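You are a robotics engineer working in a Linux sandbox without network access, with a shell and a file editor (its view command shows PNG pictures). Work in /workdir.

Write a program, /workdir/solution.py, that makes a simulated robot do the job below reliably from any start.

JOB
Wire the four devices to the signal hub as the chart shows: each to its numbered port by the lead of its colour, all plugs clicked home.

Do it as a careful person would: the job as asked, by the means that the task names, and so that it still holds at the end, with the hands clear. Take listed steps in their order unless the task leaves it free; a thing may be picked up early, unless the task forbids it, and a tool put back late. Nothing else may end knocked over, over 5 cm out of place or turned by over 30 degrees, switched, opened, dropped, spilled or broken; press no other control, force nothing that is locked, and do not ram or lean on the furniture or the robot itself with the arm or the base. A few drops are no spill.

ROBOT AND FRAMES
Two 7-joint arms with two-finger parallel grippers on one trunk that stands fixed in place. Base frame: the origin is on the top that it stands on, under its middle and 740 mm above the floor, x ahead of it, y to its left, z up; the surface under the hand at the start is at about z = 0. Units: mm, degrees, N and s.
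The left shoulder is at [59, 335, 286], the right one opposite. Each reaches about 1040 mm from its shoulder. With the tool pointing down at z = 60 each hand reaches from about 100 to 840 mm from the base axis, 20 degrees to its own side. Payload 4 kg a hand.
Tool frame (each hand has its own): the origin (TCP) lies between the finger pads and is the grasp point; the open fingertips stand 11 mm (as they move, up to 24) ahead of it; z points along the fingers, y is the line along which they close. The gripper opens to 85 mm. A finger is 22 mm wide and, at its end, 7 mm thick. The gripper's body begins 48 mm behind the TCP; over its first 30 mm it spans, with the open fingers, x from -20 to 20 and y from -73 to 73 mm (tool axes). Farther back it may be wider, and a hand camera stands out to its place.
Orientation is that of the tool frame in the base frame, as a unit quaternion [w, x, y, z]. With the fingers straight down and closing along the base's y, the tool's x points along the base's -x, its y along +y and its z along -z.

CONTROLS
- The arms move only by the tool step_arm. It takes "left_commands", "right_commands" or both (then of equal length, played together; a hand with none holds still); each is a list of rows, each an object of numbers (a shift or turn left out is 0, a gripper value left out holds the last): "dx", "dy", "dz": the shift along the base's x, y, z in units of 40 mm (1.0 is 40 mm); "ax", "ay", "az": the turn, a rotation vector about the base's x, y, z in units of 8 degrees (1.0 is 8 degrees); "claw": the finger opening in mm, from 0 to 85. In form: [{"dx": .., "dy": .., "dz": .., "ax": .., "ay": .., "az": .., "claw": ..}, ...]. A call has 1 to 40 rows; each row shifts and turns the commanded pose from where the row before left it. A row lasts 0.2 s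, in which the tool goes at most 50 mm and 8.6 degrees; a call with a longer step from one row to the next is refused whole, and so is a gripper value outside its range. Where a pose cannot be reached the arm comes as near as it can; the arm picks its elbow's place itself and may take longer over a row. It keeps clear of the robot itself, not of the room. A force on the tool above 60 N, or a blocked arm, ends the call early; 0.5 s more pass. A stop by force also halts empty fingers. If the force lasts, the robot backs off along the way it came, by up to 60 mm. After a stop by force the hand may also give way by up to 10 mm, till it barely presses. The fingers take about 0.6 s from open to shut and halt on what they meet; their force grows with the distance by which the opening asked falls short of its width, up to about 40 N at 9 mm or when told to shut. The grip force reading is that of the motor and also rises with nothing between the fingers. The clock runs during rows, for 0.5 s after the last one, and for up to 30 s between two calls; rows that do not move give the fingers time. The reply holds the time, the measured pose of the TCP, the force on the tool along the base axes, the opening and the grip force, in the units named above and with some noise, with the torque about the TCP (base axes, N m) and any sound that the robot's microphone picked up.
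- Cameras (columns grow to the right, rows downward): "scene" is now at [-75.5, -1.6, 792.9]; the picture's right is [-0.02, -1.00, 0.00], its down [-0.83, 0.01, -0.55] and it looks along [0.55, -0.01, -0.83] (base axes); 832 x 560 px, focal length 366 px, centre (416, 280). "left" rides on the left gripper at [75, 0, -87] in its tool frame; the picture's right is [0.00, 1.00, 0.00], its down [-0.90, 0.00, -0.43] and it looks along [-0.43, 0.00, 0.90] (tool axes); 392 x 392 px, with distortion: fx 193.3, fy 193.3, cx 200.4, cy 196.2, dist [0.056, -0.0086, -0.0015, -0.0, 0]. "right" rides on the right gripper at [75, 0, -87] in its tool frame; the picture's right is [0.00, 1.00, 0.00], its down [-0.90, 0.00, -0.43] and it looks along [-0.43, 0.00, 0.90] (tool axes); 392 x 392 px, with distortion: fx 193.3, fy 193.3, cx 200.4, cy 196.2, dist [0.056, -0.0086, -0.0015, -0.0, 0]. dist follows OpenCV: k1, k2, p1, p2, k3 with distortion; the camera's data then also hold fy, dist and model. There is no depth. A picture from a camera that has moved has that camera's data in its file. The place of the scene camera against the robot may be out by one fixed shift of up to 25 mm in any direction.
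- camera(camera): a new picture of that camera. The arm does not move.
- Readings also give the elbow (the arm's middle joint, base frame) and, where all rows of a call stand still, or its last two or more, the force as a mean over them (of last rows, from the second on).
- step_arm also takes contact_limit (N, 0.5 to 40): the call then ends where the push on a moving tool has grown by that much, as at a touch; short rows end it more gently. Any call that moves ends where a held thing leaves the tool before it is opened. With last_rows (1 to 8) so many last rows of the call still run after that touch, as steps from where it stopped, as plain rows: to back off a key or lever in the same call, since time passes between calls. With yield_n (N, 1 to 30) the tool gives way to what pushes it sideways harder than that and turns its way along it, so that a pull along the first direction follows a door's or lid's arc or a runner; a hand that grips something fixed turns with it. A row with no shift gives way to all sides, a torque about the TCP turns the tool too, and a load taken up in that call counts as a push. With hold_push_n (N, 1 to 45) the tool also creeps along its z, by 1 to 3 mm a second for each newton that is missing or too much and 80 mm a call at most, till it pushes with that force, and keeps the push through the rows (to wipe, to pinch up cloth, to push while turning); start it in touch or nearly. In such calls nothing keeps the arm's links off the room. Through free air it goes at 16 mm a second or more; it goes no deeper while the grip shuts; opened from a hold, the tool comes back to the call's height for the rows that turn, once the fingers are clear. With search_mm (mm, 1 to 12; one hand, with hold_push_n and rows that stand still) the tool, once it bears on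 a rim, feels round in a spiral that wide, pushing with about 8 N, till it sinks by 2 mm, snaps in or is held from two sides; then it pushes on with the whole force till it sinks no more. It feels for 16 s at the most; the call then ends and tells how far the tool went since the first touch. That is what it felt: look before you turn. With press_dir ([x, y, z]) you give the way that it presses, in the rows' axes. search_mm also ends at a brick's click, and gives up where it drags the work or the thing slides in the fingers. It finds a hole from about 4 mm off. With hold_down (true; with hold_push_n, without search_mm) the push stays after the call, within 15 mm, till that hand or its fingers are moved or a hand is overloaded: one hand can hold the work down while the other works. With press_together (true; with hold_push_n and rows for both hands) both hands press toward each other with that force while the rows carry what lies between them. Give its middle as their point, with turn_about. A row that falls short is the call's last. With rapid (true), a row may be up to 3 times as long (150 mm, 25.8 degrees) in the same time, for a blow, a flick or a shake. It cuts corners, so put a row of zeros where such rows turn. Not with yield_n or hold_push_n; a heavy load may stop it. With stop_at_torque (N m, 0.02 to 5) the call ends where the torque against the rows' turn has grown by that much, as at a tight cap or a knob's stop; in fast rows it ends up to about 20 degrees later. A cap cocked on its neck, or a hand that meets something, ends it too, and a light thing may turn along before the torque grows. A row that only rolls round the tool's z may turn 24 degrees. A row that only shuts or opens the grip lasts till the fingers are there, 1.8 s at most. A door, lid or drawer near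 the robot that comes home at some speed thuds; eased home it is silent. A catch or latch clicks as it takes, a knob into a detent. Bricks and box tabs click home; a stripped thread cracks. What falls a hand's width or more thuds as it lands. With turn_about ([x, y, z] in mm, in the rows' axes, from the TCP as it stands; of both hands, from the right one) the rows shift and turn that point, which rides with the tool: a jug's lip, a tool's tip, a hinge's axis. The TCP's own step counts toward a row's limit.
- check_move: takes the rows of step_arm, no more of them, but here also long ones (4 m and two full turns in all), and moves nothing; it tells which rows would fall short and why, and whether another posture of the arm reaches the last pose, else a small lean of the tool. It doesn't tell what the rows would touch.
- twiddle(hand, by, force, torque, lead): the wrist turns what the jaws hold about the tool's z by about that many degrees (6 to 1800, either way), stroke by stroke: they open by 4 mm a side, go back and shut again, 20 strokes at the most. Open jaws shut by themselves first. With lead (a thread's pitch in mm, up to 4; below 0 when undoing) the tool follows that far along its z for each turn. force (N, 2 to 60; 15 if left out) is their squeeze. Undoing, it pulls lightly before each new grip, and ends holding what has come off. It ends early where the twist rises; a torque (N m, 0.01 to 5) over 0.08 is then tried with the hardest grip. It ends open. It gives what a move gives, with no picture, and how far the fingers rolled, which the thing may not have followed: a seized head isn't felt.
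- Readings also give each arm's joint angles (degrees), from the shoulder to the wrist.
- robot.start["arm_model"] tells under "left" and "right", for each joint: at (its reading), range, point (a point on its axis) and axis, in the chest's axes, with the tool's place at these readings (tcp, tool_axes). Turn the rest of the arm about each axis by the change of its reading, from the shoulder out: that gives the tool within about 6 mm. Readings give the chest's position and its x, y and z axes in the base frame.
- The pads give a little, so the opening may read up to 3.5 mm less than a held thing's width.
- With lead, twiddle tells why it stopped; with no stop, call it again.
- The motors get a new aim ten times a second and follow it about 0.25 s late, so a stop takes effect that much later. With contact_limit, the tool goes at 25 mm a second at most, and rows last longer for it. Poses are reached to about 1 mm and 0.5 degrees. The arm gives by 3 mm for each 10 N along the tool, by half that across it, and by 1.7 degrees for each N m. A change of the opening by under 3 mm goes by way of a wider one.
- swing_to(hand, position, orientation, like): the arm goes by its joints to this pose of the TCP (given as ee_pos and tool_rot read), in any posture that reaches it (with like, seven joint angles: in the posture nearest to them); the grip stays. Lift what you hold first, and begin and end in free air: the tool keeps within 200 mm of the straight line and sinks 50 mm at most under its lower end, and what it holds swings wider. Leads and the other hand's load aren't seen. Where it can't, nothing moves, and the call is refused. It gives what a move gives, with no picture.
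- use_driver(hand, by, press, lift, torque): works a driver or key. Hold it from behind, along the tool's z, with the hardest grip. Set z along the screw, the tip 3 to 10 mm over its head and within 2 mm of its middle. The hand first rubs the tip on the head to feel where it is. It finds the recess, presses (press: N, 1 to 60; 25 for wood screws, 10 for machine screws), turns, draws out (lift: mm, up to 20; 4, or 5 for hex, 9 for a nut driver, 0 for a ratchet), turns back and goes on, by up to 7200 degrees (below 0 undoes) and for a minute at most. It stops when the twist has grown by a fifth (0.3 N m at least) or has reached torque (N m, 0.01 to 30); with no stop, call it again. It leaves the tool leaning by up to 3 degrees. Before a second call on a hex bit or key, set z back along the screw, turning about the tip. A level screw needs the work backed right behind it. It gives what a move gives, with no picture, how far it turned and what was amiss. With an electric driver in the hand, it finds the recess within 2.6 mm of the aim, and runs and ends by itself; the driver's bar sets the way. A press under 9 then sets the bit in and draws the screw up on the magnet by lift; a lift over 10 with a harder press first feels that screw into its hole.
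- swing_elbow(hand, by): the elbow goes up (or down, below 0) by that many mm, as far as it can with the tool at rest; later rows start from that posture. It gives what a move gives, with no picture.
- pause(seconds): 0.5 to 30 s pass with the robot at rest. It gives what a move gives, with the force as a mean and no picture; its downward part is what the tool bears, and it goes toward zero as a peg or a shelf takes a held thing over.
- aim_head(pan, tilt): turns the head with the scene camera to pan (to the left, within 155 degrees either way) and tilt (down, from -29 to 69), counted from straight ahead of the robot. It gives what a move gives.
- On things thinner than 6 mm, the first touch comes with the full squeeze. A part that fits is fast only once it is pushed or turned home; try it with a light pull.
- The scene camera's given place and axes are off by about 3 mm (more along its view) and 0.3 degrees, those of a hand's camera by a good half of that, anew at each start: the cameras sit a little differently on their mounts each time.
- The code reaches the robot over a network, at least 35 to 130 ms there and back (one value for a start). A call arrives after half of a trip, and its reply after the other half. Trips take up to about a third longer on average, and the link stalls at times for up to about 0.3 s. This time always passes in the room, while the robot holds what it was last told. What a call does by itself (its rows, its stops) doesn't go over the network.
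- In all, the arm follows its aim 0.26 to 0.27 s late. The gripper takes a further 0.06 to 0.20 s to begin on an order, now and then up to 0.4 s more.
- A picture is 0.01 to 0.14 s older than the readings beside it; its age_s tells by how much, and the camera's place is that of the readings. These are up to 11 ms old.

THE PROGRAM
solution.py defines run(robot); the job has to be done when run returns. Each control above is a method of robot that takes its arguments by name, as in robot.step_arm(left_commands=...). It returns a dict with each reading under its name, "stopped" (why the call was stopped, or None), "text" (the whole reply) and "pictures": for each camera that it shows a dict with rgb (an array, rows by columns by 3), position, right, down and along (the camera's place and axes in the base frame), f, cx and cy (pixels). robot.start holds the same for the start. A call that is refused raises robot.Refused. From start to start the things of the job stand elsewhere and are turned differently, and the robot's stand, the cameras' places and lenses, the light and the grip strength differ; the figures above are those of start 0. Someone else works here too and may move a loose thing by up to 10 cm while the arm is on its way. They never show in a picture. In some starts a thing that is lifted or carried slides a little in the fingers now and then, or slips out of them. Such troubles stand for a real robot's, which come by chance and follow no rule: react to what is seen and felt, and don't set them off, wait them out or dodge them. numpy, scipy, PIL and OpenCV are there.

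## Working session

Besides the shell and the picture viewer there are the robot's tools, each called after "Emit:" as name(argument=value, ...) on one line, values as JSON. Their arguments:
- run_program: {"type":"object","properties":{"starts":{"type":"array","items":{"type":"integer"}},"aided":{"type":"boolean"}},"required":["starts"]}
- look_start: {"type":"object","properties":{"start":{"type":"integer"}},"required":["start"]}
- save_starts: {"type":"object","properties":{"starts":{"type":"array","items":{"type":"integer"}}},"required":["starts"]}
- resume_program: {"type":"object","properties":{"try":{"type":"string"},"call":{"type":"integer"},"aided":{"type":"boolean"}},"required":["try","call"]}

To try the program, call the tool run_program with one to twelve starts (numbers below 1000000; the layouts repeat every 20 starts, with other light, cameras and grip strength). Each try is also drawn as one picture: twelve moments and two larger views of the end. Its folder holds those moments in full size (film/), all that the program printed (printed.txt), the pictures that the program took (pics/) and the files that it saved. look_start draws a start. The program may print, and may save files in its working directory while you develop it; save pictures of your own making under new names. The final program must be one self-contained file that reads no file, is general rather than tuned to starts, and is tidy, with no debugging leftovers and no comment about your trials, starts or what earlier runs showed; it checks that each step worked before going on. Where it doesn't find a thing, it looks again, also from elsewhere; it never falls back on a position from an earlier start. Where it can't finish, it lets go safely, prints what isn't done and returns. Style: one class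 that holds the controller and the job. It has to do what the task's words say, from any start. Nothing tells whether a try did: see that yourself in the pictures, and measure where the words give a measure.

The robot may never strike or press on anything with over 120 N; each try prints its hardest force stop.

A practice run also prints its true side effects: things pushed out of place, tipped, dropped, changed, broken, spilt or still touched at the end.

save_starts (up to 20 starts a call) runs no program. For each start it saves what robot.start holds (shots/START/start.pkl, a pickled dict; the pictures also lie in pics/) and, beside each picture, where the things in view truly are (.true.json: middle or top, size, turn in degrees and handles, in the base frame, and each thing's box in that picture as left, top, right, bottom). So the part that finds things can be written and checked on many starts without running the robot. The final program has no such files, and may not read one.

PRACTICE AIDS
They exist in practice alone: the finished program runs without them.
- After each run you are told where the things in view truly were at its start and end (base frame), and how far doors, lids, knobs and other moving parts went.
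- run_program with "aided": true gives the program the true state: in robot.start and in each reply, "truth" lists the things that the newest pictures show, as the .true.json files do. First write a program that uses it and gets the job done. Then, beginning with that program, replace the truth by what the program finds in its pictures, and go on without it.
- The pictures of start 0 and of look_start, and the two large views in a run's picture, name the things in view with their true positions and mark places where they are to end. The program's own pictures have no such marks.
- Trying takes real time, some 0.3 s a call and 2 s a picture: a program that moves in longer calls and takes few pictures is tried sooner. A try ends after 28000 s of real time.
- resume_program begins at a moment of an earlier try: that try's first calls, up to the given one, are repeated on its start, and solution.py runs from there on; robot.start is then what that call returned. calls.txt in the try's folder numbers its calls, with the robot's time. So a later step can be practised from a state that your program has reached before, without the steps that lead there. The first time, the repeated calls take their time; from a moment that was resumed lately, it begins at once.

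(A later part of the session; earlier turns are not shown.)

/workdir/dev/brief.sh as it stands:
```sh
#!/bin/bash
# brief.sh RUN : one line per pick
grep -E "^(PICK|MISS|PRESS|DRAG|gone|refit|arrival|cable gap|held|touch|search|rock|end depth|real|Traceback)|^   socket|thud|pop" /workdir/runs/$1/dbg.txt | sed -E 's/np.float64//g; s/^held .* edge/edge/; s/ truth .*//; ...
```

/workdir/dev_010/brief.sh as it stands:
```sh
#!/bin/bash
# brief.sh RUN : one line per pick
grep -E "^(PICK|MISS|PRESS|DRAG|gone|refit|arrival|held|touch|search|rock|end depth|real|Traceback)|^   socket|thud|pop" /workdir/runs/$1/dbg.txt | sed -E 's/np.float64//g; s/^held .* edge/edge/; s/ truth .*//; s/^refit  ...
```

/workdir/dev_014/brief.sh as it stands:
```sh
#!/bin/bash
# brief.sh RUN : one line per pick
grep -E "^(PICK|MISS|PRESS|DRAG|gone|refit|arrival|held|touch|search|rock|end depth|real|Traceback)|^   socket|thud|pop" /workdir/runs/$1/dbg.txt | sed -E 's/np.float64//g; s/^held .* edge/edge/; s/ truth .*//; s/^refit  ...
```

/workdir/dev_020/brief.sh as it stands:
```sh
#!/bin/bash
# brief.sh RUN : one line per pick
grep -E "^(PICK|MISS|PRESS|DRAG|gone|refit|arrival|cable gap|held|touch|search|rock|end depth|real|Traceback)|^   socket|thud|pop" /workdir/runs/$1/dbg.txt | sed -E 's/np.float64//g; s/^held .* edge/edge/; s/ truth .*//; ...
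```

```bash
cd /workdir; ls; ls dev; ls -d */ | head; cd dev; ./brief.sh 022_start41203 | head -150
```

```text
__pycache__
dev
dev_008
dev_010
dev_014
dev_020
pics
runs
shots
solution.py
start0
v
__pycache__
base.py
brief.sh
build.sh
chartview.py
core.py
core_dbg.py
crop.py
ed.py
evalchart.py
evalplug.py
geo.py
harness.py
layouts.py
mix.py
odd.sh
offline.py
old
p0_head.py
p1_motion.py
p2_survey.py
p3_chart.py
p4_plugs.py
p5_plan.py
p6_job.py
sheet.py
t1.py
t2.py
t3.py
t4.py
t5.py
__pycache__/
dev/
dev_008/
dev_010/
dev_014/
dev_020/
pics/
runs/
shots/
start0/
PICK green [101. 8. 8.] to 7 [ 22. -300. 45.] 1.7 left 20 0 32|refit 0.91 [ 0.3 -0.5 0. ] 0 None|arrival 1.6|edge -1.5|touch 7.5|end 13.0 True
PICK green [ 132. -152. 8.] to 2 [22. 23. 45.] 2.2 left 20 0 32|refit 0.91 [ 0.2 -0.2 0. ] 0 None|arrival 1.7|edge -0.75|touch 7.3|end 12.8 True
PICK yellow [ 178. -188. 8.] to 6 [ 22. -180. 44.] 3.7 right 20 0 32|refit 0.92 [-0.9 -1. 0. ] 0 None|arrival 1.3|edge 0.5|touch 1.2|search 11.6|end 11.6 True
PICK yellow [ 206. -106. 8.] to 0 [ 22. -67. 45.] 1.5 left 20 0 32|refit 0.9 [ 0.8 -1.1 0. ] 0 None|arrival 0.4|edge -0.75|touch 6.8|end 12.2 True
PICK red [ 41. 186. 8.] to 4 [ 22. 295. 45.] 7.2 left 20 7 32.5|refit 0.93 [-0.3 -0.9 0. ] 0 None|arrival 1.0|edge 3.5|touch 7.9|end 12.8 True
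PICK red [ 90. 176. 8.] to 3 [22. 67. 45.] 9.2 left 14 0 32|refit 0.94 [ 1.1 -0.1 0. ] 0 None|arrival 1.2|edge 2.0|touch 7.5|end 12.4 True
PICK blue [158. 96. 8.] to 5 [ 22. 180. 45.] 5.3 left 14 0 25|refit 0.93 [ 0.6 -1. 0. ] 0 None|arrival 1.4|edge -0.5|touch 8.3|end 13.2 True
PICK blue [181. 14. 8.] to None [340. 120. 8.] 2.6 left 20 0 32|refit 0.93 [ 0.5 -0.7 0. ] 0 None|arrival 1.3|s0 0.5 {0: 0.75, 2: 0.0, 3: 0.5, 4: 0.75, 5: 0.25, 6: 0.5, 7: 0.0}
DRAG blue left [144. 179. 25.] -177 10 [204. 239. 50.] 13.1|arrival 0.8|cable gap 2.9|s0 0.62 {0: 1.0, 2: 0.5, 3: 1.0, 4: 1.0, 5: 0.0, 6: 0.75, 7: 0.0}
DRAG blue left [149. 183. 24.] 3 0 [209. 123. 49.] 19.0|arrival 1.0|cable gap 2.8|s0 0.5 {0: 0.75, 2: 0.5, 3: 1.0, 4: 0.75, 5: -0.75, 6: 0.5, 7: 0.0}
PRESS blue 5|arrival 1.3|s0 0.62 {0: 1.0, 2: 0.75, 3: 1.25, 4: 0.75, 5: 0.25, 6: 0.25, 7: 0.0}|s0 0.5 {0: 0.75, 2: 0.25, 3: 1.0, 4: 0.5, 5: 0.0, 6: 0.5, 7: 0.0}
DRAG blue left [149. 182. 24.] 3 0 [164. 266. 49.] 12.1|arrival 1.8|cable gap 2.7|s0 0.5 {0: 0.75, 2: 0.5, 3: 1.0, 4: 0.75, 5: -0.25, 6: 0.5, 7: 0.0}
DRAG blue left [149. 194. 24.] 9 0 [164. 110. 49.] 19.7|arrival 0.8|cable gap 2.9|s0 0.5 {0: 0.75, 2: 0.25, 3: 1.0, 4: 0.5, 5: -1.0, 6: 0.75, 7: 0.0}
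DRAG blue left [185. 187. 25.] -177 10 [213. 187. 50.] 16.4|s0 0.5 {0: 0.75, 2: 0.5, 3: 0.75, 4: 1.0, 5: -0.75, 6: 0.5, 7: 0.25}
DRAG blue left [152. 183. 25.] -177 10 [212. 243. 50.] 20.3|arrival 0.6|cable gap 2.5|s0 0.5 {0: 0.75, 2: 0.25, 3: 1.0, 4: 1.0, 5: -1.25, 6: 0.5, 7: 0.0}
DRAG blue left [144. 185. 24.] 3 0 [204. 125. 49.] 11.8|arrival 0.7|cable gap 2.8|s0 0.5 {0: 1.0, 2: 0.25, 3: 0.75, 4: 1.0, 5: -2.5, 6: 0.5, 7: 0.0}
PRESS blue 5|arrival 0.5|rock 4 False|rock 4 False|rock 4 False|rock -16 False|rock -4 False
s0 0.62 {0: 0.75, 2: 0.5, 3: 0.75, 4: 0.75, 5: -0.5, 6: 0.75, 7: 0.25}|s0 0.38 {0: 0.75, 2: 0.25, 3: 1.0, 4: 0.5, 5: -0.5, 6: 0.25, 7: 0.0}
DRAG blue left [166. 185. 25.] 177 10 [181. 269. 50.] 21.0|arrival 0.7|cable gap 3.0|s0 0.5 {0: 1.0, 2: 0.75, 3: 1.0, 4: 0.5, 5: -1.0, 6: 0.5, 7: 0.0}
DRAG blue left [148. 192. 24.] 9 0 [163. 108. 49.] 12.1|arrival 0.7|cable gap 2.7|s0 0.5 {0: 1.25, 2: 0.5, 3: 1.25, 4: 1.0, 5: -1.5, 6: 0.5, 7: 0.0}
DRAG blue left [186. 186. 25.] -177 10 [213. 186. 50.] 22.7|s0 0.38 {0: 0.75, 2: 0.25, 3: 1.0, 4: 0.75, 5: -1.5, 6: 0.25, 7: 0.25}
DRAG blue left [157. 183. 25.] -177 10 [213. 243. 50.] 13.9|arrival 1.4|cable gap 2.9|s0 0.5 {0: 0.75, 2: 0.25, 3: 0.5, 4: 0.75, 5: -2.5, 6: 0.75, 7: 0.0}
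PRESS blue 5|arrival 0.5|rock 4 False|rock 4 False|rock 4 False|rock -16 False|rock -4 False
s0 0.75 {0: 1.0, 2: 0.75, 3: 1.0, 4: 1.0, 5: -0.25, 6: 0.75, 7: 0.0}|s0 0.5 {0: 1.0, 2: 0.5, 3: 0.75, 4: 0.75, 5: -0.25, 6: 0.25, 7: -0.25}
DRAG blue left [169. 187. 24.] -3 0 [213. 127. 49.] 20.1|arrival 0.7|cable gap 2.5|s0 0.62 {0: 0.75, 2: 0.5, 3: 0.75, 4: 0.75, 5: -1.0, 6: 0.75, 7: 0.0}
DRAG blue left [153. 184. 25.] 177 10 [168. 268. 50.] 13.7|arrival 0.4|cable gap 2.9|s0 0.5 {0: 1.0, 2: 0.5, 3: 0.75, 4: 0.5, 5: -1.75, 6: 0.25, 7: 0.25}
DRAG blue left [161. 195. 24.] 3 0 [176. 111. 49.] 20.3|arrival 0.5|cable gap 2.7|s0 0.5 {0: 0.75, 2: 0.5, 3: 0.75, 4: 0.5, 5: -2.0, 6: 0.75, 7: 0.5}|s0 0.5 {0: 0.5, 2: 0.0, 3: 0.5, 4: 0.5, 5: -2.0, 6: 0.5, 7: -0.25}|s0 0.5 {0: 0.75, 2: 0.25, 3: 0.5, 4: 0.5, 5: -2.25, 6: 0.5, 7: 0.25}|s0 0.62 {0: 1.25, 2: 0.75, 3: 1.0, 4: 0.75, 5: -1.75, 6: 0.5, 7: 0.25}|s0 0.5 {0: 0.75, 2: 0.5, 3: 0.75, 4: 0.5, 5: -2.0, 6: 0.5, 7: 0.0}|s0 0.62 {0: 1.0, 2: 0.5, 3: 0.75, 4: 0.75, 5: -2.25, 6: 1.0, 7: 0.25}|s0 0.62 {0: 0.75, 2: 0.25, 3: 0.75, 4: 0.75, 5: -2.0, 6: 0.75, 7: 0.0}|s0 0.38 {0: 0.75, 2: 0.25, 3: 0.5, 4: 0.75, 5: -2.0, 6: 0.25, 7: 0.0}|s0 0.62 {0: 1.0, 2: 0.25, 3: 0.75, 4: 0.75, 5: -2.25, 6: 0.75, 7: 0.0}|s0 0.5 {0: 0.75, 2: 0.25, 3: 0.75, 4: 0.75, 5: -2.0, 6: 0.5, 7: 0.0}|s0 0.38 {0: 0.75, 2: 0.25, 3: 0.75, 4: 1.0, 5: -2.0, 6: 0.25, 7: 0.0}|s0 0.62 {0: 1.25, 2: 0.75, 3: 1.0, 4: 0.75, 5: -2.0, 6: 0.5, 7: -0.5}|s0 0.5 {0: 0.75, 2: 0.25, 3: 0.5, 4: 0.75, 5: -2.0, 6: 0.5, 7: 0.25}|s0 0.38 {0: 0.25, 2: 0.25, 3: 0.5, 4: 0.5, 5: -2.0, 6: 0.5, 7: -0.5}|s0 0.5 {0: 1.0, 2: 0.5, 3: 0.75, 4: 0.75, 5: -2.0, 6: 0.5, 7: 0.25}|s0 0.5 {0: 0.75, 2: 0.0, 3: 0.5, 4: 0.5, 5: -2.0, 6: 0.5, 7: 0.25}|s0 0.5 {0: 0.75, 2: 0.0, 3: 0.5, 4: 0.75, 5: -2.0, 6: 0.75, 7: 0.25}|s0 0.5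 {0: 0.75, 2: 0.25, 3: 0.75, 4: 0.75, 5: -1.75, 6: 0.5, 7: 0.0}
real 2446 cpu 104|
```

```bash
cd /workdir/dev; wc -l p*_*.py; cat p0_head.py p1_motion.py
```

```text
  179 p0_head.py
  147 p1_motion.py
  185 p2_survey.py
   84 p3_chart.py
  256 p4_plugs.py
  372 p5_plan.py
  226 p6_job.py
 1449 total
"""Wire four devices to a signal hub as the chart behind them shows.

Lengths are mm, angles degrees, forces N. Besides the base frame there is a bench frame: its
origin lies on the table under the middle of the hub's ports, n points out of the sockets,
u runs along the row (to the right for one who faces the sockets) and z points up.
"""
import itertools
from collections import Counter, defaultdict, namedtuple

import cv2
import numpy as np
from scipy import ndimage
from scipy.optimize import least_squares
from scipy.spatial.transform import Rotation

HANDS = ("left", "right")
UP = np.array([0.0, 0.0, 1.0])

# The robot.
SHOULDERS = {"left": np.array([60.0, 330.0, 286.0]), "right": np.array([60.0, -330.0, 286.0])}
UPPER_ARM, FOREARM, WRIST_TO_TCP = 421.0, 314.5, 310.0
CAMERA_IN_TOOL = np.array([75.0, 0.0, -87.0])
CAMERA_TILT = 25.4
FINGERTIP = 23.7            # ahead of the TCP, with the fingers nearly shut
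PARK_Z = 400.0
TRAVEL_Z = 310.0            # the tool clears the chart and the light tower here
CARRY_Z = 95.0              # a carried plug clears the wired leads here

# The parts.
SOCKET_Z, PORT_PITCH = 45.0, 45.0
HUES = {"red": 0.0, "yellow": 49.0, "green": 146.0, "blue": 223.0}
# A plug's pieces as (place along its axis, radius) at both ends; 0 is the coloured body's middle.
BODY = ((-12.0, 7.5), (12.0, 7.5))
BOOT = ((-20.5, 2.9), (-12.0, 4.8))
STUB = ((-26.0, 2.2), (-20.5, 2.2))
COLLAR = ((12.0, 8.0), (22.0, 8.0))
NOSE = ((22.0, 4.5), (34.0, 4.5))
PLUG_RADIUS, SEATED_N, TIP = 8.0, 22.0, 34.0
CABLE_RADIUS, CABLE_LENGTH = 2.25, 430.0

# A tool pose in the base frame. yaw is where the camera's side of the hand points, lean tips
# the hand toward that side, and roll tips it about the level line through the fingers.
Pose = namedtuple("Pose", "p yaw lean roll", defaults=(0.0,))
# A plug: the middle of its body, the way its nose points, and how well a picture bears that out.
Plug = namedtuple("Plug", "colour p axis match", defaults=(0.0,))
# A way to pick a plug up, and where it is then to be: in a socket or, with none, on the table.
Pick = namedtuple("Pick", "cost hand pose opening plug goal socket")
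# A way to take a lead by its cable, and the poses through which it is then to be drawn.
Drag = namedtuple("Drag", "cost hand pose opening colour way")


class Unfinished(Exception):
    """The job cannot go on."""


def wrap(angle):
    return (angle + 180.0) % 360.0 - 180.0


def unit(v):
    return v / np.linalg.norm(v, axis=-1, keepdims=True)


def heading(yaw):
    return np.array([np.cos(np.radians(yaw)), np.sin(np.radians(yaw)), 0.0])


def bearing(v):
    return float(np.degrees(np.arctan2(v[1], v[0])))


def tool_axes(pose):
    """The tool's x, y and z as the columns of a matrix."""
    turn = Rotation.from_euler("ZXY", [pose.yaw, pose.roll, pose.lean], degrees=True)
    return turn.as_matrix() * [1.0, -1.0, -1.0]


def project(pic, points):
    """Pixels of points of the base frame; NaN for those out of the lens's field."""
    offset = np.asarray(points, float) - pic["position"]
    depth = offset @ pic["along"]
    depth = np.where(depth > 1.0, depth, np.nan)
    x, y = offset @ pic["right"] / depth, offset @ pic["down"] / depth
    k1, k2, p1, p2, k3 = pic.get("dist", np.zeros(5))
    r = x * x + y * y
    gain = np.where(r < 3.0, 1 + r * (k1 + r * (k2 + r * k3)), np.nan)
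    x, y = (x * gain + 2 * p1 * x * y + p2 * (r + 2 * x * x),
            y * gain + p1 * (r + 2 * y * y) + 2 * p2 * x * y)
    return np.stack([x * pic["f"] + pic["cx"], y * pic.get("fy", pic["f"]) + pic["cy"]], -1)


def sight_lines(pic, pixels):
    """Unit vectors from the camera through the pixels."""
    pixels = np.asarray(pixels, float)
    lens = np.array([[pic["f"], 0, pic["cx"]], [0, pic.get("fy", pic["f"]), pic["cy"]], [0, 0, 1]])
    flat = cv2.undistortPoints(pixels.reshape(-1, 1, 2), lens, pic.get("dist", np.zeros(5)))
    flat = flat.reshape(pixels.shape)
    return unit(flat[..., :1] * pic["right"] + flat[..., 1:] * pic["down"] + pic["along"])


def at_height(pic, pixels, z):
    """Where the sight lines through the pixels reach the height z."""
    lines = sight_lines(pic, pixels)
    return pic["position"] + lines * (z - pic["position"][2]) / lines[..., 2:]


def plane_grid(origin, right, down, width, height, step):
    """Points of a plane, laid out like a picture that is centred on origin."""
    a, b = np.meshgrid(np.arange(-width / 2, width / 2, step), np.arange(-height / 2, height / 2, step))
    return origin + a[..., None] * right + b[..., None] * down


def sample(pic, image, grid):
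    """What image, which has the pixels of pic, shows at a grid of points; 0 outside it."""
    pixels = np.nan_to_num(project(pic, grid), nan=-9.0).astype(np.float32)
    return cv2.remap(image, pixels[..., 0], pixels[..., 1], cv2.INTER_LINEAR)


def disc(radius):
    size = 2 * int(round(radius)) + 1
    return cv2.getStructuringElement(cv2.MORPH_ELLIPSE, (size, size))


def pointing(yaw, pitch):
    return heading(yaw) * np.cos(np.radians(pitch)) + UP * np.sin(np.radians(pitch))


def pitch_of(axis):
    return float(np.degrees(np.arcsin(axis[2])))


def side_of(plug, other):
    """1 if the other plug lies to the left of a plug's axis, -1 if to its right."""
    return np.sign(np.cross(plug.axis, other.p - plug.p)[2])


def outline(pic, plug, piece):
    """The corners of the outline of a piece of a plug; None if it is out of the lens's field."""
    side = unit(np.cross(UP, plug.axis))
    angles = np.radians(np.arange(0, 360, 15))[:, None]
    circle = np.cos(angles) * side + np.sin(angles) * np.cross(plug.axis, side)
    rim = project(pic, np.vstack([plug.p + place * plug.axis + radius * circle for place, radius in piece]))
    if np.isnan(rim).any():
        return None
    return rim[cv2.convexHull(rim.astype(np.float32), returnPoints=False)[:, 0]]


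def outline_distance(pic, plug, piece, pixels):
    """How many pixels each of pixels lies outside the outline of a piece of a plug."""
    hull = outline(pic, plug, piece)
    if hull is None:
        return np.full(len(pixels), 99.0)
    edges = unit(np.roll(hull, -1, 0) - hull)
    outward = np.column_stack([edges[:, 1], -edges[:, 0]])
    return (pixels @ outward.T - (hull * outward).sum(1)).max(1)


class HubWiring:
    """Drives the robot and does the job."""

    def __init__(self, robot):
        self.robot = robot
        self.state = robot.start
        self.mount = {hand: np.zeros(6) for hand in HANDS}  # how each hand camera really sits
        self.hand = None                                    # the hand that is out over the bench
        self.squeezing = False                              # its fingers were last told to shut
        self.origin, self.yaw = None, None                  # the bench frame
        self.sockets = []                                   # the hub's four, then the devices'
        self.widths = []                                    # (u, half width) of the hub, then the devices
        self.table_end = None                               # n of the table's edge
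        self.wiring = {}                                    # colour: the numbers of its two sockets
        self.seated = {}                                    # number of a socket: the colour in it
        self.clicked = False                                # a click was heard since this was last reset
        self.in_doubt = False                               # a plug may not be where seated has it
        self.misses = []                                    # plugs as they lay when a pick failed
        self.shifts = defaultdict(list)                     # colour: the ways in which the lead was shifted
        self.setbacks = Counter()                           # colour: how often a plug had to be put back
        self.presses = Counter()                            # socket: how often its plug was pushed again

    # ------------------------------------------------------------------ frames and reach

    def bench(self, n, u, z):
        return self.origin + n * heading(self.yaw) + u * heading(self.yaw + 90) + z * UP

    def local(self, points):
        """n, u and z of points of the base frame."""
        return (points - self.origin) @ np.column_stack([heading(self.yaw), heading(self.yaw + 90), UP])

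    @staticmethod
    def posture(hand, pose):
        """For the elbow-up posture: the degrees left to the nearest limit, and the last joint's turn."""
        axes = tool_axes(pose)
        wrist = pose.p - WRIST_TO_TCP * axes[:, 2] - SHOULDERS[hand]
        reach, azimuth = np.linalg.norm(wrist), bearing(wrist)
        cosine = (reach ** 2 - UPPER_ARM ** 2 - FOREARM ** 2) / (2 * UPPER_ARM * FOREARM)
        if abs(cosine) >= 1:
            return -20.0 * abs(cosine), wrap(pose.yaw - azimuth)
        elbow = np.degrees(np.arccos(cosine))
        shoulder = np.degrees(np.arccos(wrist[2] / reach)
                              - np.arcsin(FOREARM * np.sin(np.radians(elbow)) / reach))
        forearm = Rotation.from_euler("ZY", [azimuth, shoulder + elbow], degrees=True).as_matrix()
        joints = forearm.T @ axes * [-1.0, -1.0, 1.0]
        bend = np.degrees(np.arccos(np.clip(joints[2, 2], -1, 1)))
        twist = bearing(joints[:, 2])
        turn = -np.degrees(np.arctan2(joints[2, 1], -joints[2, 0]))
        room = min(elbow - 14, 143 - elbow, 76 - shoulder, 115 - bend, bend - 8,
                   (100 - abs(twist)) / 2, (170 - abs(turn)) / 2, (np.hypot(*wrist[:2]) - 170) / 5)
        return room, turn

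    def turn_between(self, hand, a, b):
        """The change of yaw from one pose to another, the way round that keeps the wrist within its range."""
        wanted = self.posture(hand, b)[1] - self.posture(hand, a)[1]
        return wanted + wrap(b.yaw - a.yaw - wanted)

    def route(self, hand, poses, stride=40.0):
        """Small steps through the poses."""
        steps = []
        for a, b in zip(poses, poses[1:]):
            turn = self.turn_between(hand, a, b)
            angle = np.hypot(turn, b.lean - a.lean) + abs(b.roll - a.roll)
            count = int(np.ceil(max(np.linalg.norm(b.p - a.p) / stride, angle / 7.5, 1.0)))
            steps += [Pose(a.p + t * (b.p - a.p), a.yaw + t * turn, a.lean + t * (b.lean - a.lean),
                           a.roll + t * (b.roll - a.roll)) for t in np.arange(1, count + 1) / count]
        return steps

    def room(self, hand, poses):
        """The degrees left to the nearest joint limit along a way through the poses."""
        return min(self.posture(hand, step)[0] for step in [poses[0]] + self.route(hand, poses))

    # ------------------------------------------------------------------ moving

    def call(self, control, **arguments):
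        reply = getattr(self.robot, control)(**arguments)
        self.clicked |= "snap" in str(reply.get("heard"))
        self.in_doubt |= "pop" in str(reply.get("heard"))
        if control != "camera":
            self.state = reply
        return reply

    def measured(self):
        w, x, y, z = self.state[self.hand + "_tool_rot"]
        axes = Rotation.from_quat([x, y, z, w]).as_matrix() * [1.0, -1.0, -1.0]
        yaw, roll, lean = Rotation.from_matrix(axes).as_euler("ZXY", degrees=True)
        return Pose(np.array(self.state[self.hand + "_ee_pos"]), yaw, lean, roll)

    def gap(self):
        return self.state[self.hand + "_finger_gap"]

    def send(self, rows, **options):
        self.call("step_arm", **{self.hand + "_commands": rows}, **options)

    def off(self, pose):
        """How far the hand is from a pose; a degree counts as a millimetre."""
        now = self.measured()
        askew = Rotation.from_matrix(tool_axes(now) @ tool_axes(pose).T).magnitude()
        return max(np.linalg.norm(now.p - pose.p), np.degrees(askew))

    def move(self, *poses, claw=None, stride=40.0, **options):
        """Take the hand in use through the poses. True if it got to the last one."""
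        last = self.measured()
        rows = []
        for step in self.route(self.hand, [last, *poses], stride):
            shift = (step.p - last.p) / 40.0
            turn = Rotation.from_matrix(tool_axes(step) @ tool_axes(last).T).as_rotvec(degrees=True) / 8.0
            rows.append(dict(zip(("dx", "dy", "dz", "ax", "ay", "az"), map(float, (*shift, *turn)))))
            last = step
        if claw is not None:
            rows[0]["claw"] = claw
        rows.append({})
        for first in range(0, len(rows), 40):
            self.send(rows[first:first + 40], **options)
            if self.state["stopped"]:
                return False
        return self.off(last) < 15

    def settle(self, pose):
        """Take up what is left of the way to a pose that the hand has nearly reached."""
        for _ in range(2):
            if self.off(pose) > 0.8:
                self.move(pose, stride=10)

    def grip(self, opening):
        self.squeezing = opening == 0
        for _ in range(3):
            self.send([{"claw": opening}, {}])
            if not self.state["stopped"]:
                break

    @staticmethod
    def raised(pose, z):
        return pose._replace(p=pose.p + max(z - pose.p[2], 0) * UP)

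    @staticmethod
    def backed_off(pose, distance):
        return pose._replace(p=pose.p - distance * tool_axes(pose)[:, 2])

    def high_over(self, hand, pose):
        """The upright pose at travelling height over a pose, or as near to that as the arm reaches."""
        high = self.raised(pose, TRAVEL_Z)._replace(lean=0.0, roll=0.0)
        inward = unit((SHOULDERS[hand] - high.p) * [1, 1, 0])
        trials = [high._replace(p=high.p + shift * inward) for shift in range(0, 200, 15)]
        return next((trial for trial in trials if self.room(hand, [trial]) > 6), high)

    def park(self):
        """Bring the hand in use up and aside, in the elbow-up posture."""
        if not self.hand:
            return
        now = self.measured()
        self.move(self.raised(now, 170), self.high_over(self.hand, self.raised(now, PARK_Z - 30)))
        yaw = 35 * np.sign(SHOULDERS[self.hand][1])
        place = SHOULDERS[self.hand] * [1, 1, 0] + 380 * heading(yaw) + PARK_Z * UP
        x, y, z, w = Rotation.from_matrix(tool_axes(Pose(place, yaw, 0.0))).as_quat()
        self.call("swing_to", hand=self.hand, position=place.tolist(), orientation=[w, x, y, z],
                  like=[-35, 10, 0, 90, 0, 80, 0])
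        self.hand = None

    def go(self, hand, *poses, claw):
        """Bring an empty hand through poses above the bench; the other hand makes way."""
        way = []
        if hand != self.hand:
            self.park()
            self.hand = hand
            way = [self.high_over(hand, poses[0])]
        elif self.widths and self.swept_clearance(hand, [self.measured(), poses[0]], 85) < 8:
            way = [self.high_over(hand, self.measured()), self.high_over(hand, poses[0])]
        return self.move(*way, *poses, claw=claw)
```

```bash
cd /workdir/dev; cat p2_survey.py p3_chart.py
```

```text
    # ------------------------------------------------------------------ pictures

    def corrected(self, pic, mount):
        """A hand camera's picture with its place and axes put right by mount (shift and turn)."""
        given = pic.get("given", pic)
        axes = np.column_stack([given["right"], given["down"], given["along"]])
        right, down, along = (axes @ Rotation.from_rotvec(mount[3:], degrees=True).as_matrix()).T
        return dict(given, given=given, position=given["position"] + axes @ mount[:3],
                    right=right, down=down, along=along)

    def picture(self):
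        pic = self.call("camera", camera=self.hand)["pictures"][self.hand]
        return self.corrected(dict(pic, hand=self.hand), self.mount[self.hand])

    @staticmethod
    def view_pose(target, yaw, lean, distance, ahead=8.0):
        """The pose from which the camera sees target, so many degrees clear of the picture's middle."""
        slope = np.radians(90 - lean - CAMERA_TILT + ahead)
        camera = target + distance * (np.cos(slope) * heading(yaw) + np.sin(slope) * UP)
        pose = Pose(camera, yaw, lean)
        return pose._replace(p=camera - tool_axes(pose) @ CAMERA_IN_TOOL)

    def look_from(self, poses, hands=HANDS):
        """A picture from the first of the poses that a hand gets to, or None. The hand in use goes first."""
        for hand in sorted(hands, key=lambda name: name != self.hand):
            for pose in poses:
                if self.room(hand, [pose]) > 5 and self.go(hand, pose, claw=85):
                    return self.picture()
        return None

    # ------------------------------------------------------------------ the row of fixtures

    def spot_row(self):
        """Set the bench frame roughly, from the yellow scanner and the red cart in the head's view."""
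        for pan, tilt in ((0, 55), (20, 60), (-20, 60), (0, 45)):
            self.call("aim_head", pan=pan, tilt=tilt)
            pic = self.call("camera", camera="scene")["pictures"]["scene"]
            grid = plane_grid(np.array([450.0, 0, 50]), heading(90), heading(0), 1300, 850, 2.0)
            hsv = cv2.cvtColor(sample(pic, pic["rgb"], grid).astype(np.float32) / 255, cv2.COLOR_RGB2HSV)
            blobs = []
            for hue, saturation in ((38, 0.55), (355, 0.42)):
                mask = (abs(wrap(hsv[..., 0] - hue)) < 15) & (hsv[..., 1] > saturation) & (hsv[..., 2] > 0.12)
                mask = cv2.morphologyEx(mask.astype(np.uint8), cv2.MORPH_OPEN, disc(2))
                labels, count = ndimage.label(cv2.morphologyEx(mask, cv2.MORPH_CLOSE, disc(3)))
                parts = [grid[labels == k] for k in range(1, count + 1)]
                blobs.append([(len(part), part.mean(0)) for part in parts if len(part) > 300])
            pairs = [(a * b, p, q) for (a, p), (b, q) in itertools.product(*blobs)
                     if 400 < np.linalg.norm(p - q) < 540]
            if pairs:
                _, scanner, cart = max(pairs, key=lambda pair: pair[0])
                self.yaw = bearing(cart - scanner) - 90
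                self.origin = (scanner + 0.37 * (cart - scanner)) * [1, 1, 0] + 45 * heading(self.yaw)
                return
        raise Unfinished("the devices were not found")

    def rings(self, pic, centre, width, height):
        """Socket rings in a patch of the fixtures' front: (roundness, pixel), the roundest first."""
        step = 0.5
        grid = plane_grid(centre, heading(self.yaw + 90), -UP, width + 32, height + 32, step)
        patch = np.sqrt(sample(pic, pic["rgb"].astype(np.float32), grid))
        radius = np.hypot(*np.mgrid[-32:33, -32:33]) * step
        rims = [np.maximum(0, 1 - abs(radius - r)).astype(np.float32) for r in range(3, 16)]
        means = np.array([cv2.filter2D(patch, -1, rim / rim.sum()) for rim in rims])
        round_part = (np.diff(means, axis=0) ** 2).sum((0, 3))
        edges = sum((np.gradient(patch, step, axis=a) ** 2).sum(2) for a in (0, 1))
        score = round_part / (cv2.filter2D(edges, -1, sum(rim / rim.sum() for rim in rims)) + 2.0)
        inside = cv2.erode(sample(pic, np.ones(pic["rgb"].shape[:2], np.uint8), grid), disc(28),
                           borderValue=0)
        found = []
        for row, column in np.argwhere((score == cv2.dilate(score, disc(30))) & (inside > 0) & (score > 0.1)):
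            near = np.s_[row - 3:row + 4, column - 3:column + 4]
            weight = np.maximum(round_part[near] - 0.8 * round_part[row, column], 0)
            point = (grid[near] * weight[..., None]).sum((0, 1)) / weight.sum()
            found.append((float(score[row, column]), project(pic, point)))
        return sorted(found, key=lambda ring: -ring[0])

    def fit_hub(self, pic):
        """Set the bench frame by four rings in a row at the ports' pitch. True if they were there."""
        pixels = [pixel for _, pixel in self.rings(pic, self.bench(0, 0, SOCKET_Z), 330, 130)[:8]]
        points = sorted((at_height(pic, pixel, SOCKET_Z) for pixel in pixels), key=lambda p: self.local(p)[1])
        for four in map(np.array, itertools.combinations(points, 4)):
            along = unit(four[3] - four[0])
            ideal = four.mean(0) + np.outer(np.arange(4) - 1.5, along) * PORT_PITCH
            if abs(four - ideal).max() < 3.5 and abs(wrap(bearing(along) - 90 - self.yaw)) < 15:
                self.origin, self.yaw = four.mean(0) * [1, 1, 0], bearing(along) - 90
                return True
        return False

    def find_hub(self):
        for u, turn, distance in ((0, 0, 270), (-40, 20, 250), (40, -20, 250), (0, 0, 330)):
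            pic = self.look_from([self.view_pose(self.bench(0, u, SOCKET_Z), self.yaw + turn, lean, distance)
                                  for lean in (25, 15)])
            if pic is not None and self.fit_hub(pic):
                return
        raise Unfinished("the hub's ports were not found")

    def ring_pixel(self, pic, socket, slack=10.0):
        """The pixel of the ring that is expected at socket, or None if the picture doesn't show it well."""
        pixel = project(pic, socket)
        facing = unit(pic["position"] - socket) @ heading(self.yaw)
        if not (facing > 0.38 and 15 < pixel[0] < 377 and 15 < pixel[1] < 216):
            return None
        found = self.rings(pic, socket, 2 * slack, 2 * slack)
        return found[0][1] if found and found[0][0] > 0.4 else None

    def adjust(self, pics):
        """Fit the sockets' places and the hand cameras' mounts to the rings in the pictures."""
        sightings = [(pic, k, self.ring_pixel(self.corrected(pic, self.mount[pic["hand"]]), socket))
                     for pic in pics for k, socket in enumerate(self.sockets)]
        sightings = [sighting for sighting in sightings if sighting[2] is not None]
        spread = np.array([2.0, 2.0, 4.0, 0.25, 0.25, 0.25])

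        def misfit(values):
            mounts, sockets = dict(zip(HANDS, values[:12].reshape(2, 6))), values[12:].reshape(-1, 3)
            fixed = {id(pic): self.corrected(pic, mounts[pic["hand"]]) for pic in pics}
            errors = [(project(fixed[id(pic)], sockets[k]) - pixel) / 0.25 for pic, k, pixel in sightings]
            return np.concatenate(errors + [mount / spread for mount in mounts.values()]
                                  + [(sockets[:, 2] - SOCKET_Z) / 1.0])

        first = np.concatenate([*(self.mount[hand] for hand in HANDS), *self.sockets])
        fit = least_squares(misfit, first, loss="soft_l1", f_scale=1.5, max_nfev=30)
        self.mount = dict(zip(HANDS, fit.x[:12].reshape(2, 6)))
        self.sockets = list(fit.x[12:].reshape(-1, 3))

    def new_sockets(self, pic):
        """Add the sockets of devices that a picture shows squarely."""
        middle = self.local(pic["position"])[1]
        for roundness, pixel in self.rings(pic, self.bench(0, middle, SOCKET_Z), 330, 16):
            point = at_height(pic, pixel, SOCKET_Z)
            if (roundness > 0.45 and pixel[1] < 216 and abs(self.local(point)[0]) < 12
                    and all(np.linalg.norm(point - known) > 30 for known in self.sockets)):
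                self.sockets.append(point)

    def half_width(self, pic, u, least, most):
        """Half the width of the fixture whose front has its middle at u."""
        grid = plane_grid(self.bench(0, u, 36), heading(self.yaw + 90), -UP, 2 * most + 1, 40, 1.0)
        patch = np.sqrt(sample(pic, pic["rgb"].astype(np.float32), grid))
        edges = np.sqrt(np.linalg.norm(np.gradient(patch, axis=1), axis=2)).mean(0)
        return least + int(np.argmax((edges[most:] * edges[most::-1])[least:]))

    def survey(self):
        """Find the sockets and calibrate both hand cameras on them; return the pictures taken."""
        self.sockets = [self.bench(0, (k - 1.5) * PORT_PITCH, SOCKET_Z) for k in range(4)]
        pics = []
        for hand in sorted(HANDS, key=lambda name: name != self.hand):
            side = np.sign(SHOULDERS[hand][1])
            for u, turn, lean, distance, ahead in ((0, 0, 30, 210, 2), (70, 30, 38, 220, 8),
                                                   (150, -28, 22, 210, 2), (235, 0, 28, 190, 1)):
                poses = [self.view_pose(self.bench(0, side * u, SOCKET_Z), self.yaw + side * turn,
                                        lean + more, distance, ahead) for more in (0, -5, -10, 6)]
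                pic = self.look_from(poses, [hand])
                if pic is None and u > 200:
                    pic = self.look_from(poses)
                if pic is not None:
                    pics.append(pic)
                    if turn == 0:
                        self.new_sockets(pic)
        for u in (200, -200, 300, -300, 380, -380):
            if len(self.sockets) < 8:
                pic = self.look_from([self.view_pose(self.bench(0, u, SOCKET_Z), self.yaw, lean, 220, 2)
                                      for lean in (25, 18, 12)])
                if pic is not None:
                    pics.append(pic)
                    self.new_sockets(pic)
        if len(self.sockets) != 8:
            raise Unfinished(f"{len(self.sockets)} sockets were found instead of 8")
        self.adjust(pics)
        points = np.array(self.sockets)
        along = np.linalg.svd((points - points.mean(0))[:, :2])[2][0]
        self.origin = points[:4].mean(0) * [1, 1, 0]
        self.yaw += (bearing(along) - self.yaw) % 180 - 90
        pics = [self.corrected(pic, self.mount[pic["hand"]]) for pic in pics]
        self.widths = [(0.0, self.half_width(self.squarest(pics, self.bench(0, 0, SOCKET_Z)), 0, 85, 115))]
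        for socket in self.sockets[4:]:
            u = self.local(socket)[1]
            self.widths.append((u, self.half_width(self.squarest(pics, socket), u, 22, 42)))
        return pics

    def squarest(self, pics, point):
        """The picture that shows the fixtures' front at point in the most detail."""
        def detail(pic):
            pixel, offset = project(pic, point), pic["position"] - point
            seen = 40 < pixel[0] < 352 and 30 < pixel[1] < 212
            return seen * (offset @ heading(self.yaw)) / (offset @ offset)
        return max(pics, key=detail)

    # ------------------------------------------------------------------ reading the chart

    def lettering(self, pics, socket, z, width):
        """The print on a fixture's front, z above a socket: bright on black, cut to its size."""
        pic = self.squarest(pics, socket)
        grid = plane_grid(socket + z * UP, heading(self.yaw + 90), -UP, width, 19, 0.4)
        grey = sample(pic, pic["rgb"].astype(np.float32), grid).mean(2)
        ink = grey - np.median(np.vstack([grey[:4], grey[-4:]]))
        ink *= np.sign(ink.mean())
        rows, columns = np.nonzero(ink > 0.45 * np.percentile(ink, 99))
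        (top, bottom), (left, right) = np.percentile([rows, columns], [0.5, 99.5], axis=1).T.astype(int)
        return ink[max(top - 3, 0):bottom + 4, max(left - 5, 0):right + 6]

    @staticmethod
    def likeness(patch, lettering):
        """How well some part of a patch, a third as high as it, matches the lettering."""
        best = 0.0
        for share, stretch in itertools.product(np.geomspace(0.3, 0.8, 14), (0.86, 0.93, 1.0, 1.07, 1.15)):
            scale = share * len(patch) / len(lettering)
            template = cv2.resize(lettering, None, fx=scale * stretch, fy=scale, interpolation=cv2.INTER_AREA)
            if template.shape[1] <= patch.shape[1]:
                best = max(best, float(cv2.matchTemplate(patch, template, cv2.TM_CCOEFF_NORMED).max()))
        return best

    def pair_up(self, patches, letterings):
        """For each patch the number of the lettering that it shows, or None if that isn't plain."""
        scores = np.array([[self.likeness(patch, lettering) for lettering in letterings] for patch in patches])
        dbg(np.round(scores * 100))
        orders = sorted(itertools.permutations(range(4)), key=lambda order: -scores[range(4), order].sum())
        best, next_best = scores[range(4), orders[0]], scores[range(4), orders[1]]
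        plain = (np.sort(best)[:2] > (0.45, 0.65)).all() and best.sum() - next_best.sum() > 0.12
        return orders[0] if plain else None

    def chart_lines(self, pic, middle):
        """The chart about u = middle seen squarely, a pixel to the mm, and the two ends of each coloured line."""
        slope = np.cos(np.radians(30)) * UP - np.sin(np.radians(30)) * heading(self.yaw)
        grid = plane_grid(self.bench(-200, middle, 120), heading(self.yaw + 90), -slope, 800, 300, 1.0)
        rgb = sample(pic, pic["rgb"].astype(np.float32), grid) + 1.0
        paper = np.percentile(rgb[60:240, 280:520].reshape(-1, 3), 70, axis=0).astype(np.float32)
        hue, saturation, value = cv2.split(cv2.cvtColor(rgb / paper, cv2.COLOR_RGB2HSV))
        ends = {}
        for colour, own in HUES.items():
            mask = (abs(wrap(hue - own)) < 28) & (saturation > 0.2) & (value > 0.25)
            labels, count = ndimage.label(cv2.morphologyEx(mask.astype(np.uint8), cv2.MORPH_CLOSE, disc(4)))
            parts = [np.argwhere(labels == k)[:, ::-1] for k in range(1, count + 1)]
            lines = [part for part in parts if 150 < np.ptp(part[:, 0]) < 300 and len(part) < 14 * np.ptp(part[:, 0])
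                     and np.median(saturation[part[:, 1], part[:, 0]]) > 0.25]
            if len(lines) == 1:
                xs = np.array([lines[0][:, 0].min(), lines[0][:, 0].max()])
                ends[colour] = np.column_stack([xs, np.polyval(np.polyfit(*lines[0].T, 1), xs)])
        return rgb.mean(2), ends

    def decipher(self, grey, ends, names, numbers):
        """The wiring that the chart's lines show; empty if that isn't plain."""
        along = np.mean([right - left for left, right in ends.values()], 0)

        def patch(middle, width):
            points = plane_grid(middle, along, along[::-1] * [-1, 1], width, 0.21, 0.004).astype(np.float32)
            return cv2.remap(grey, points[..., 0], points[..., 1], cv2.INTER_LINEAR)
        devices = self.pair_up([-patch(left - 0.29 * along, 0.66) for left, _ in ends.values()], names)
        ports = self.pair_up([patch(right + 0.13 * along, 0.22) for _, right in ends.values()], numbers)
        if devices is None or ports is None:
            return {}
        return {colour: (4 + device, port) for colour, device, port in zip(ends, devices, ports)}

    def read_chart(self, pics):
        """Follow each line of the chart to a name and a number, and match these with the fixtures' own."""
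        numbers = [self.lettering(pics, socket, 25, 26) for socket in self.sockets[:4]]
        names = [self.lettering(pics, socket, -27, 2 * half - 5)
                 for socket, (_, half) in zip(self.sockets[4:], self.widths[1:])]
        middle = -20.0
        for aside, distance in ((0, 340), (0, 310), (-110, 340), (110, 340), (0, 370), (0, 280)):
            u = middle + aside
            pic = self.look_from([self.view_pose(self.bench(-200, u, 120), self.yaw + turn, lean, distance, 13)
                                  for turn in (0, 15, -15) for lean in (30, 20)])
            grey, ends = self.chart_lines(pic, u) if pic else (None, {})
            if ends:
                middle = u + np.mean(list(ends.values()), (0, 1))[0] - grey.shape[1] / 2 - 30
            if len(ends) == len(HUES):
                self.wiring = self.decipher(grey, ends, names, numbers)
            if self.wiring:
                return
        raise Unfinished("the chart could not be read")
```

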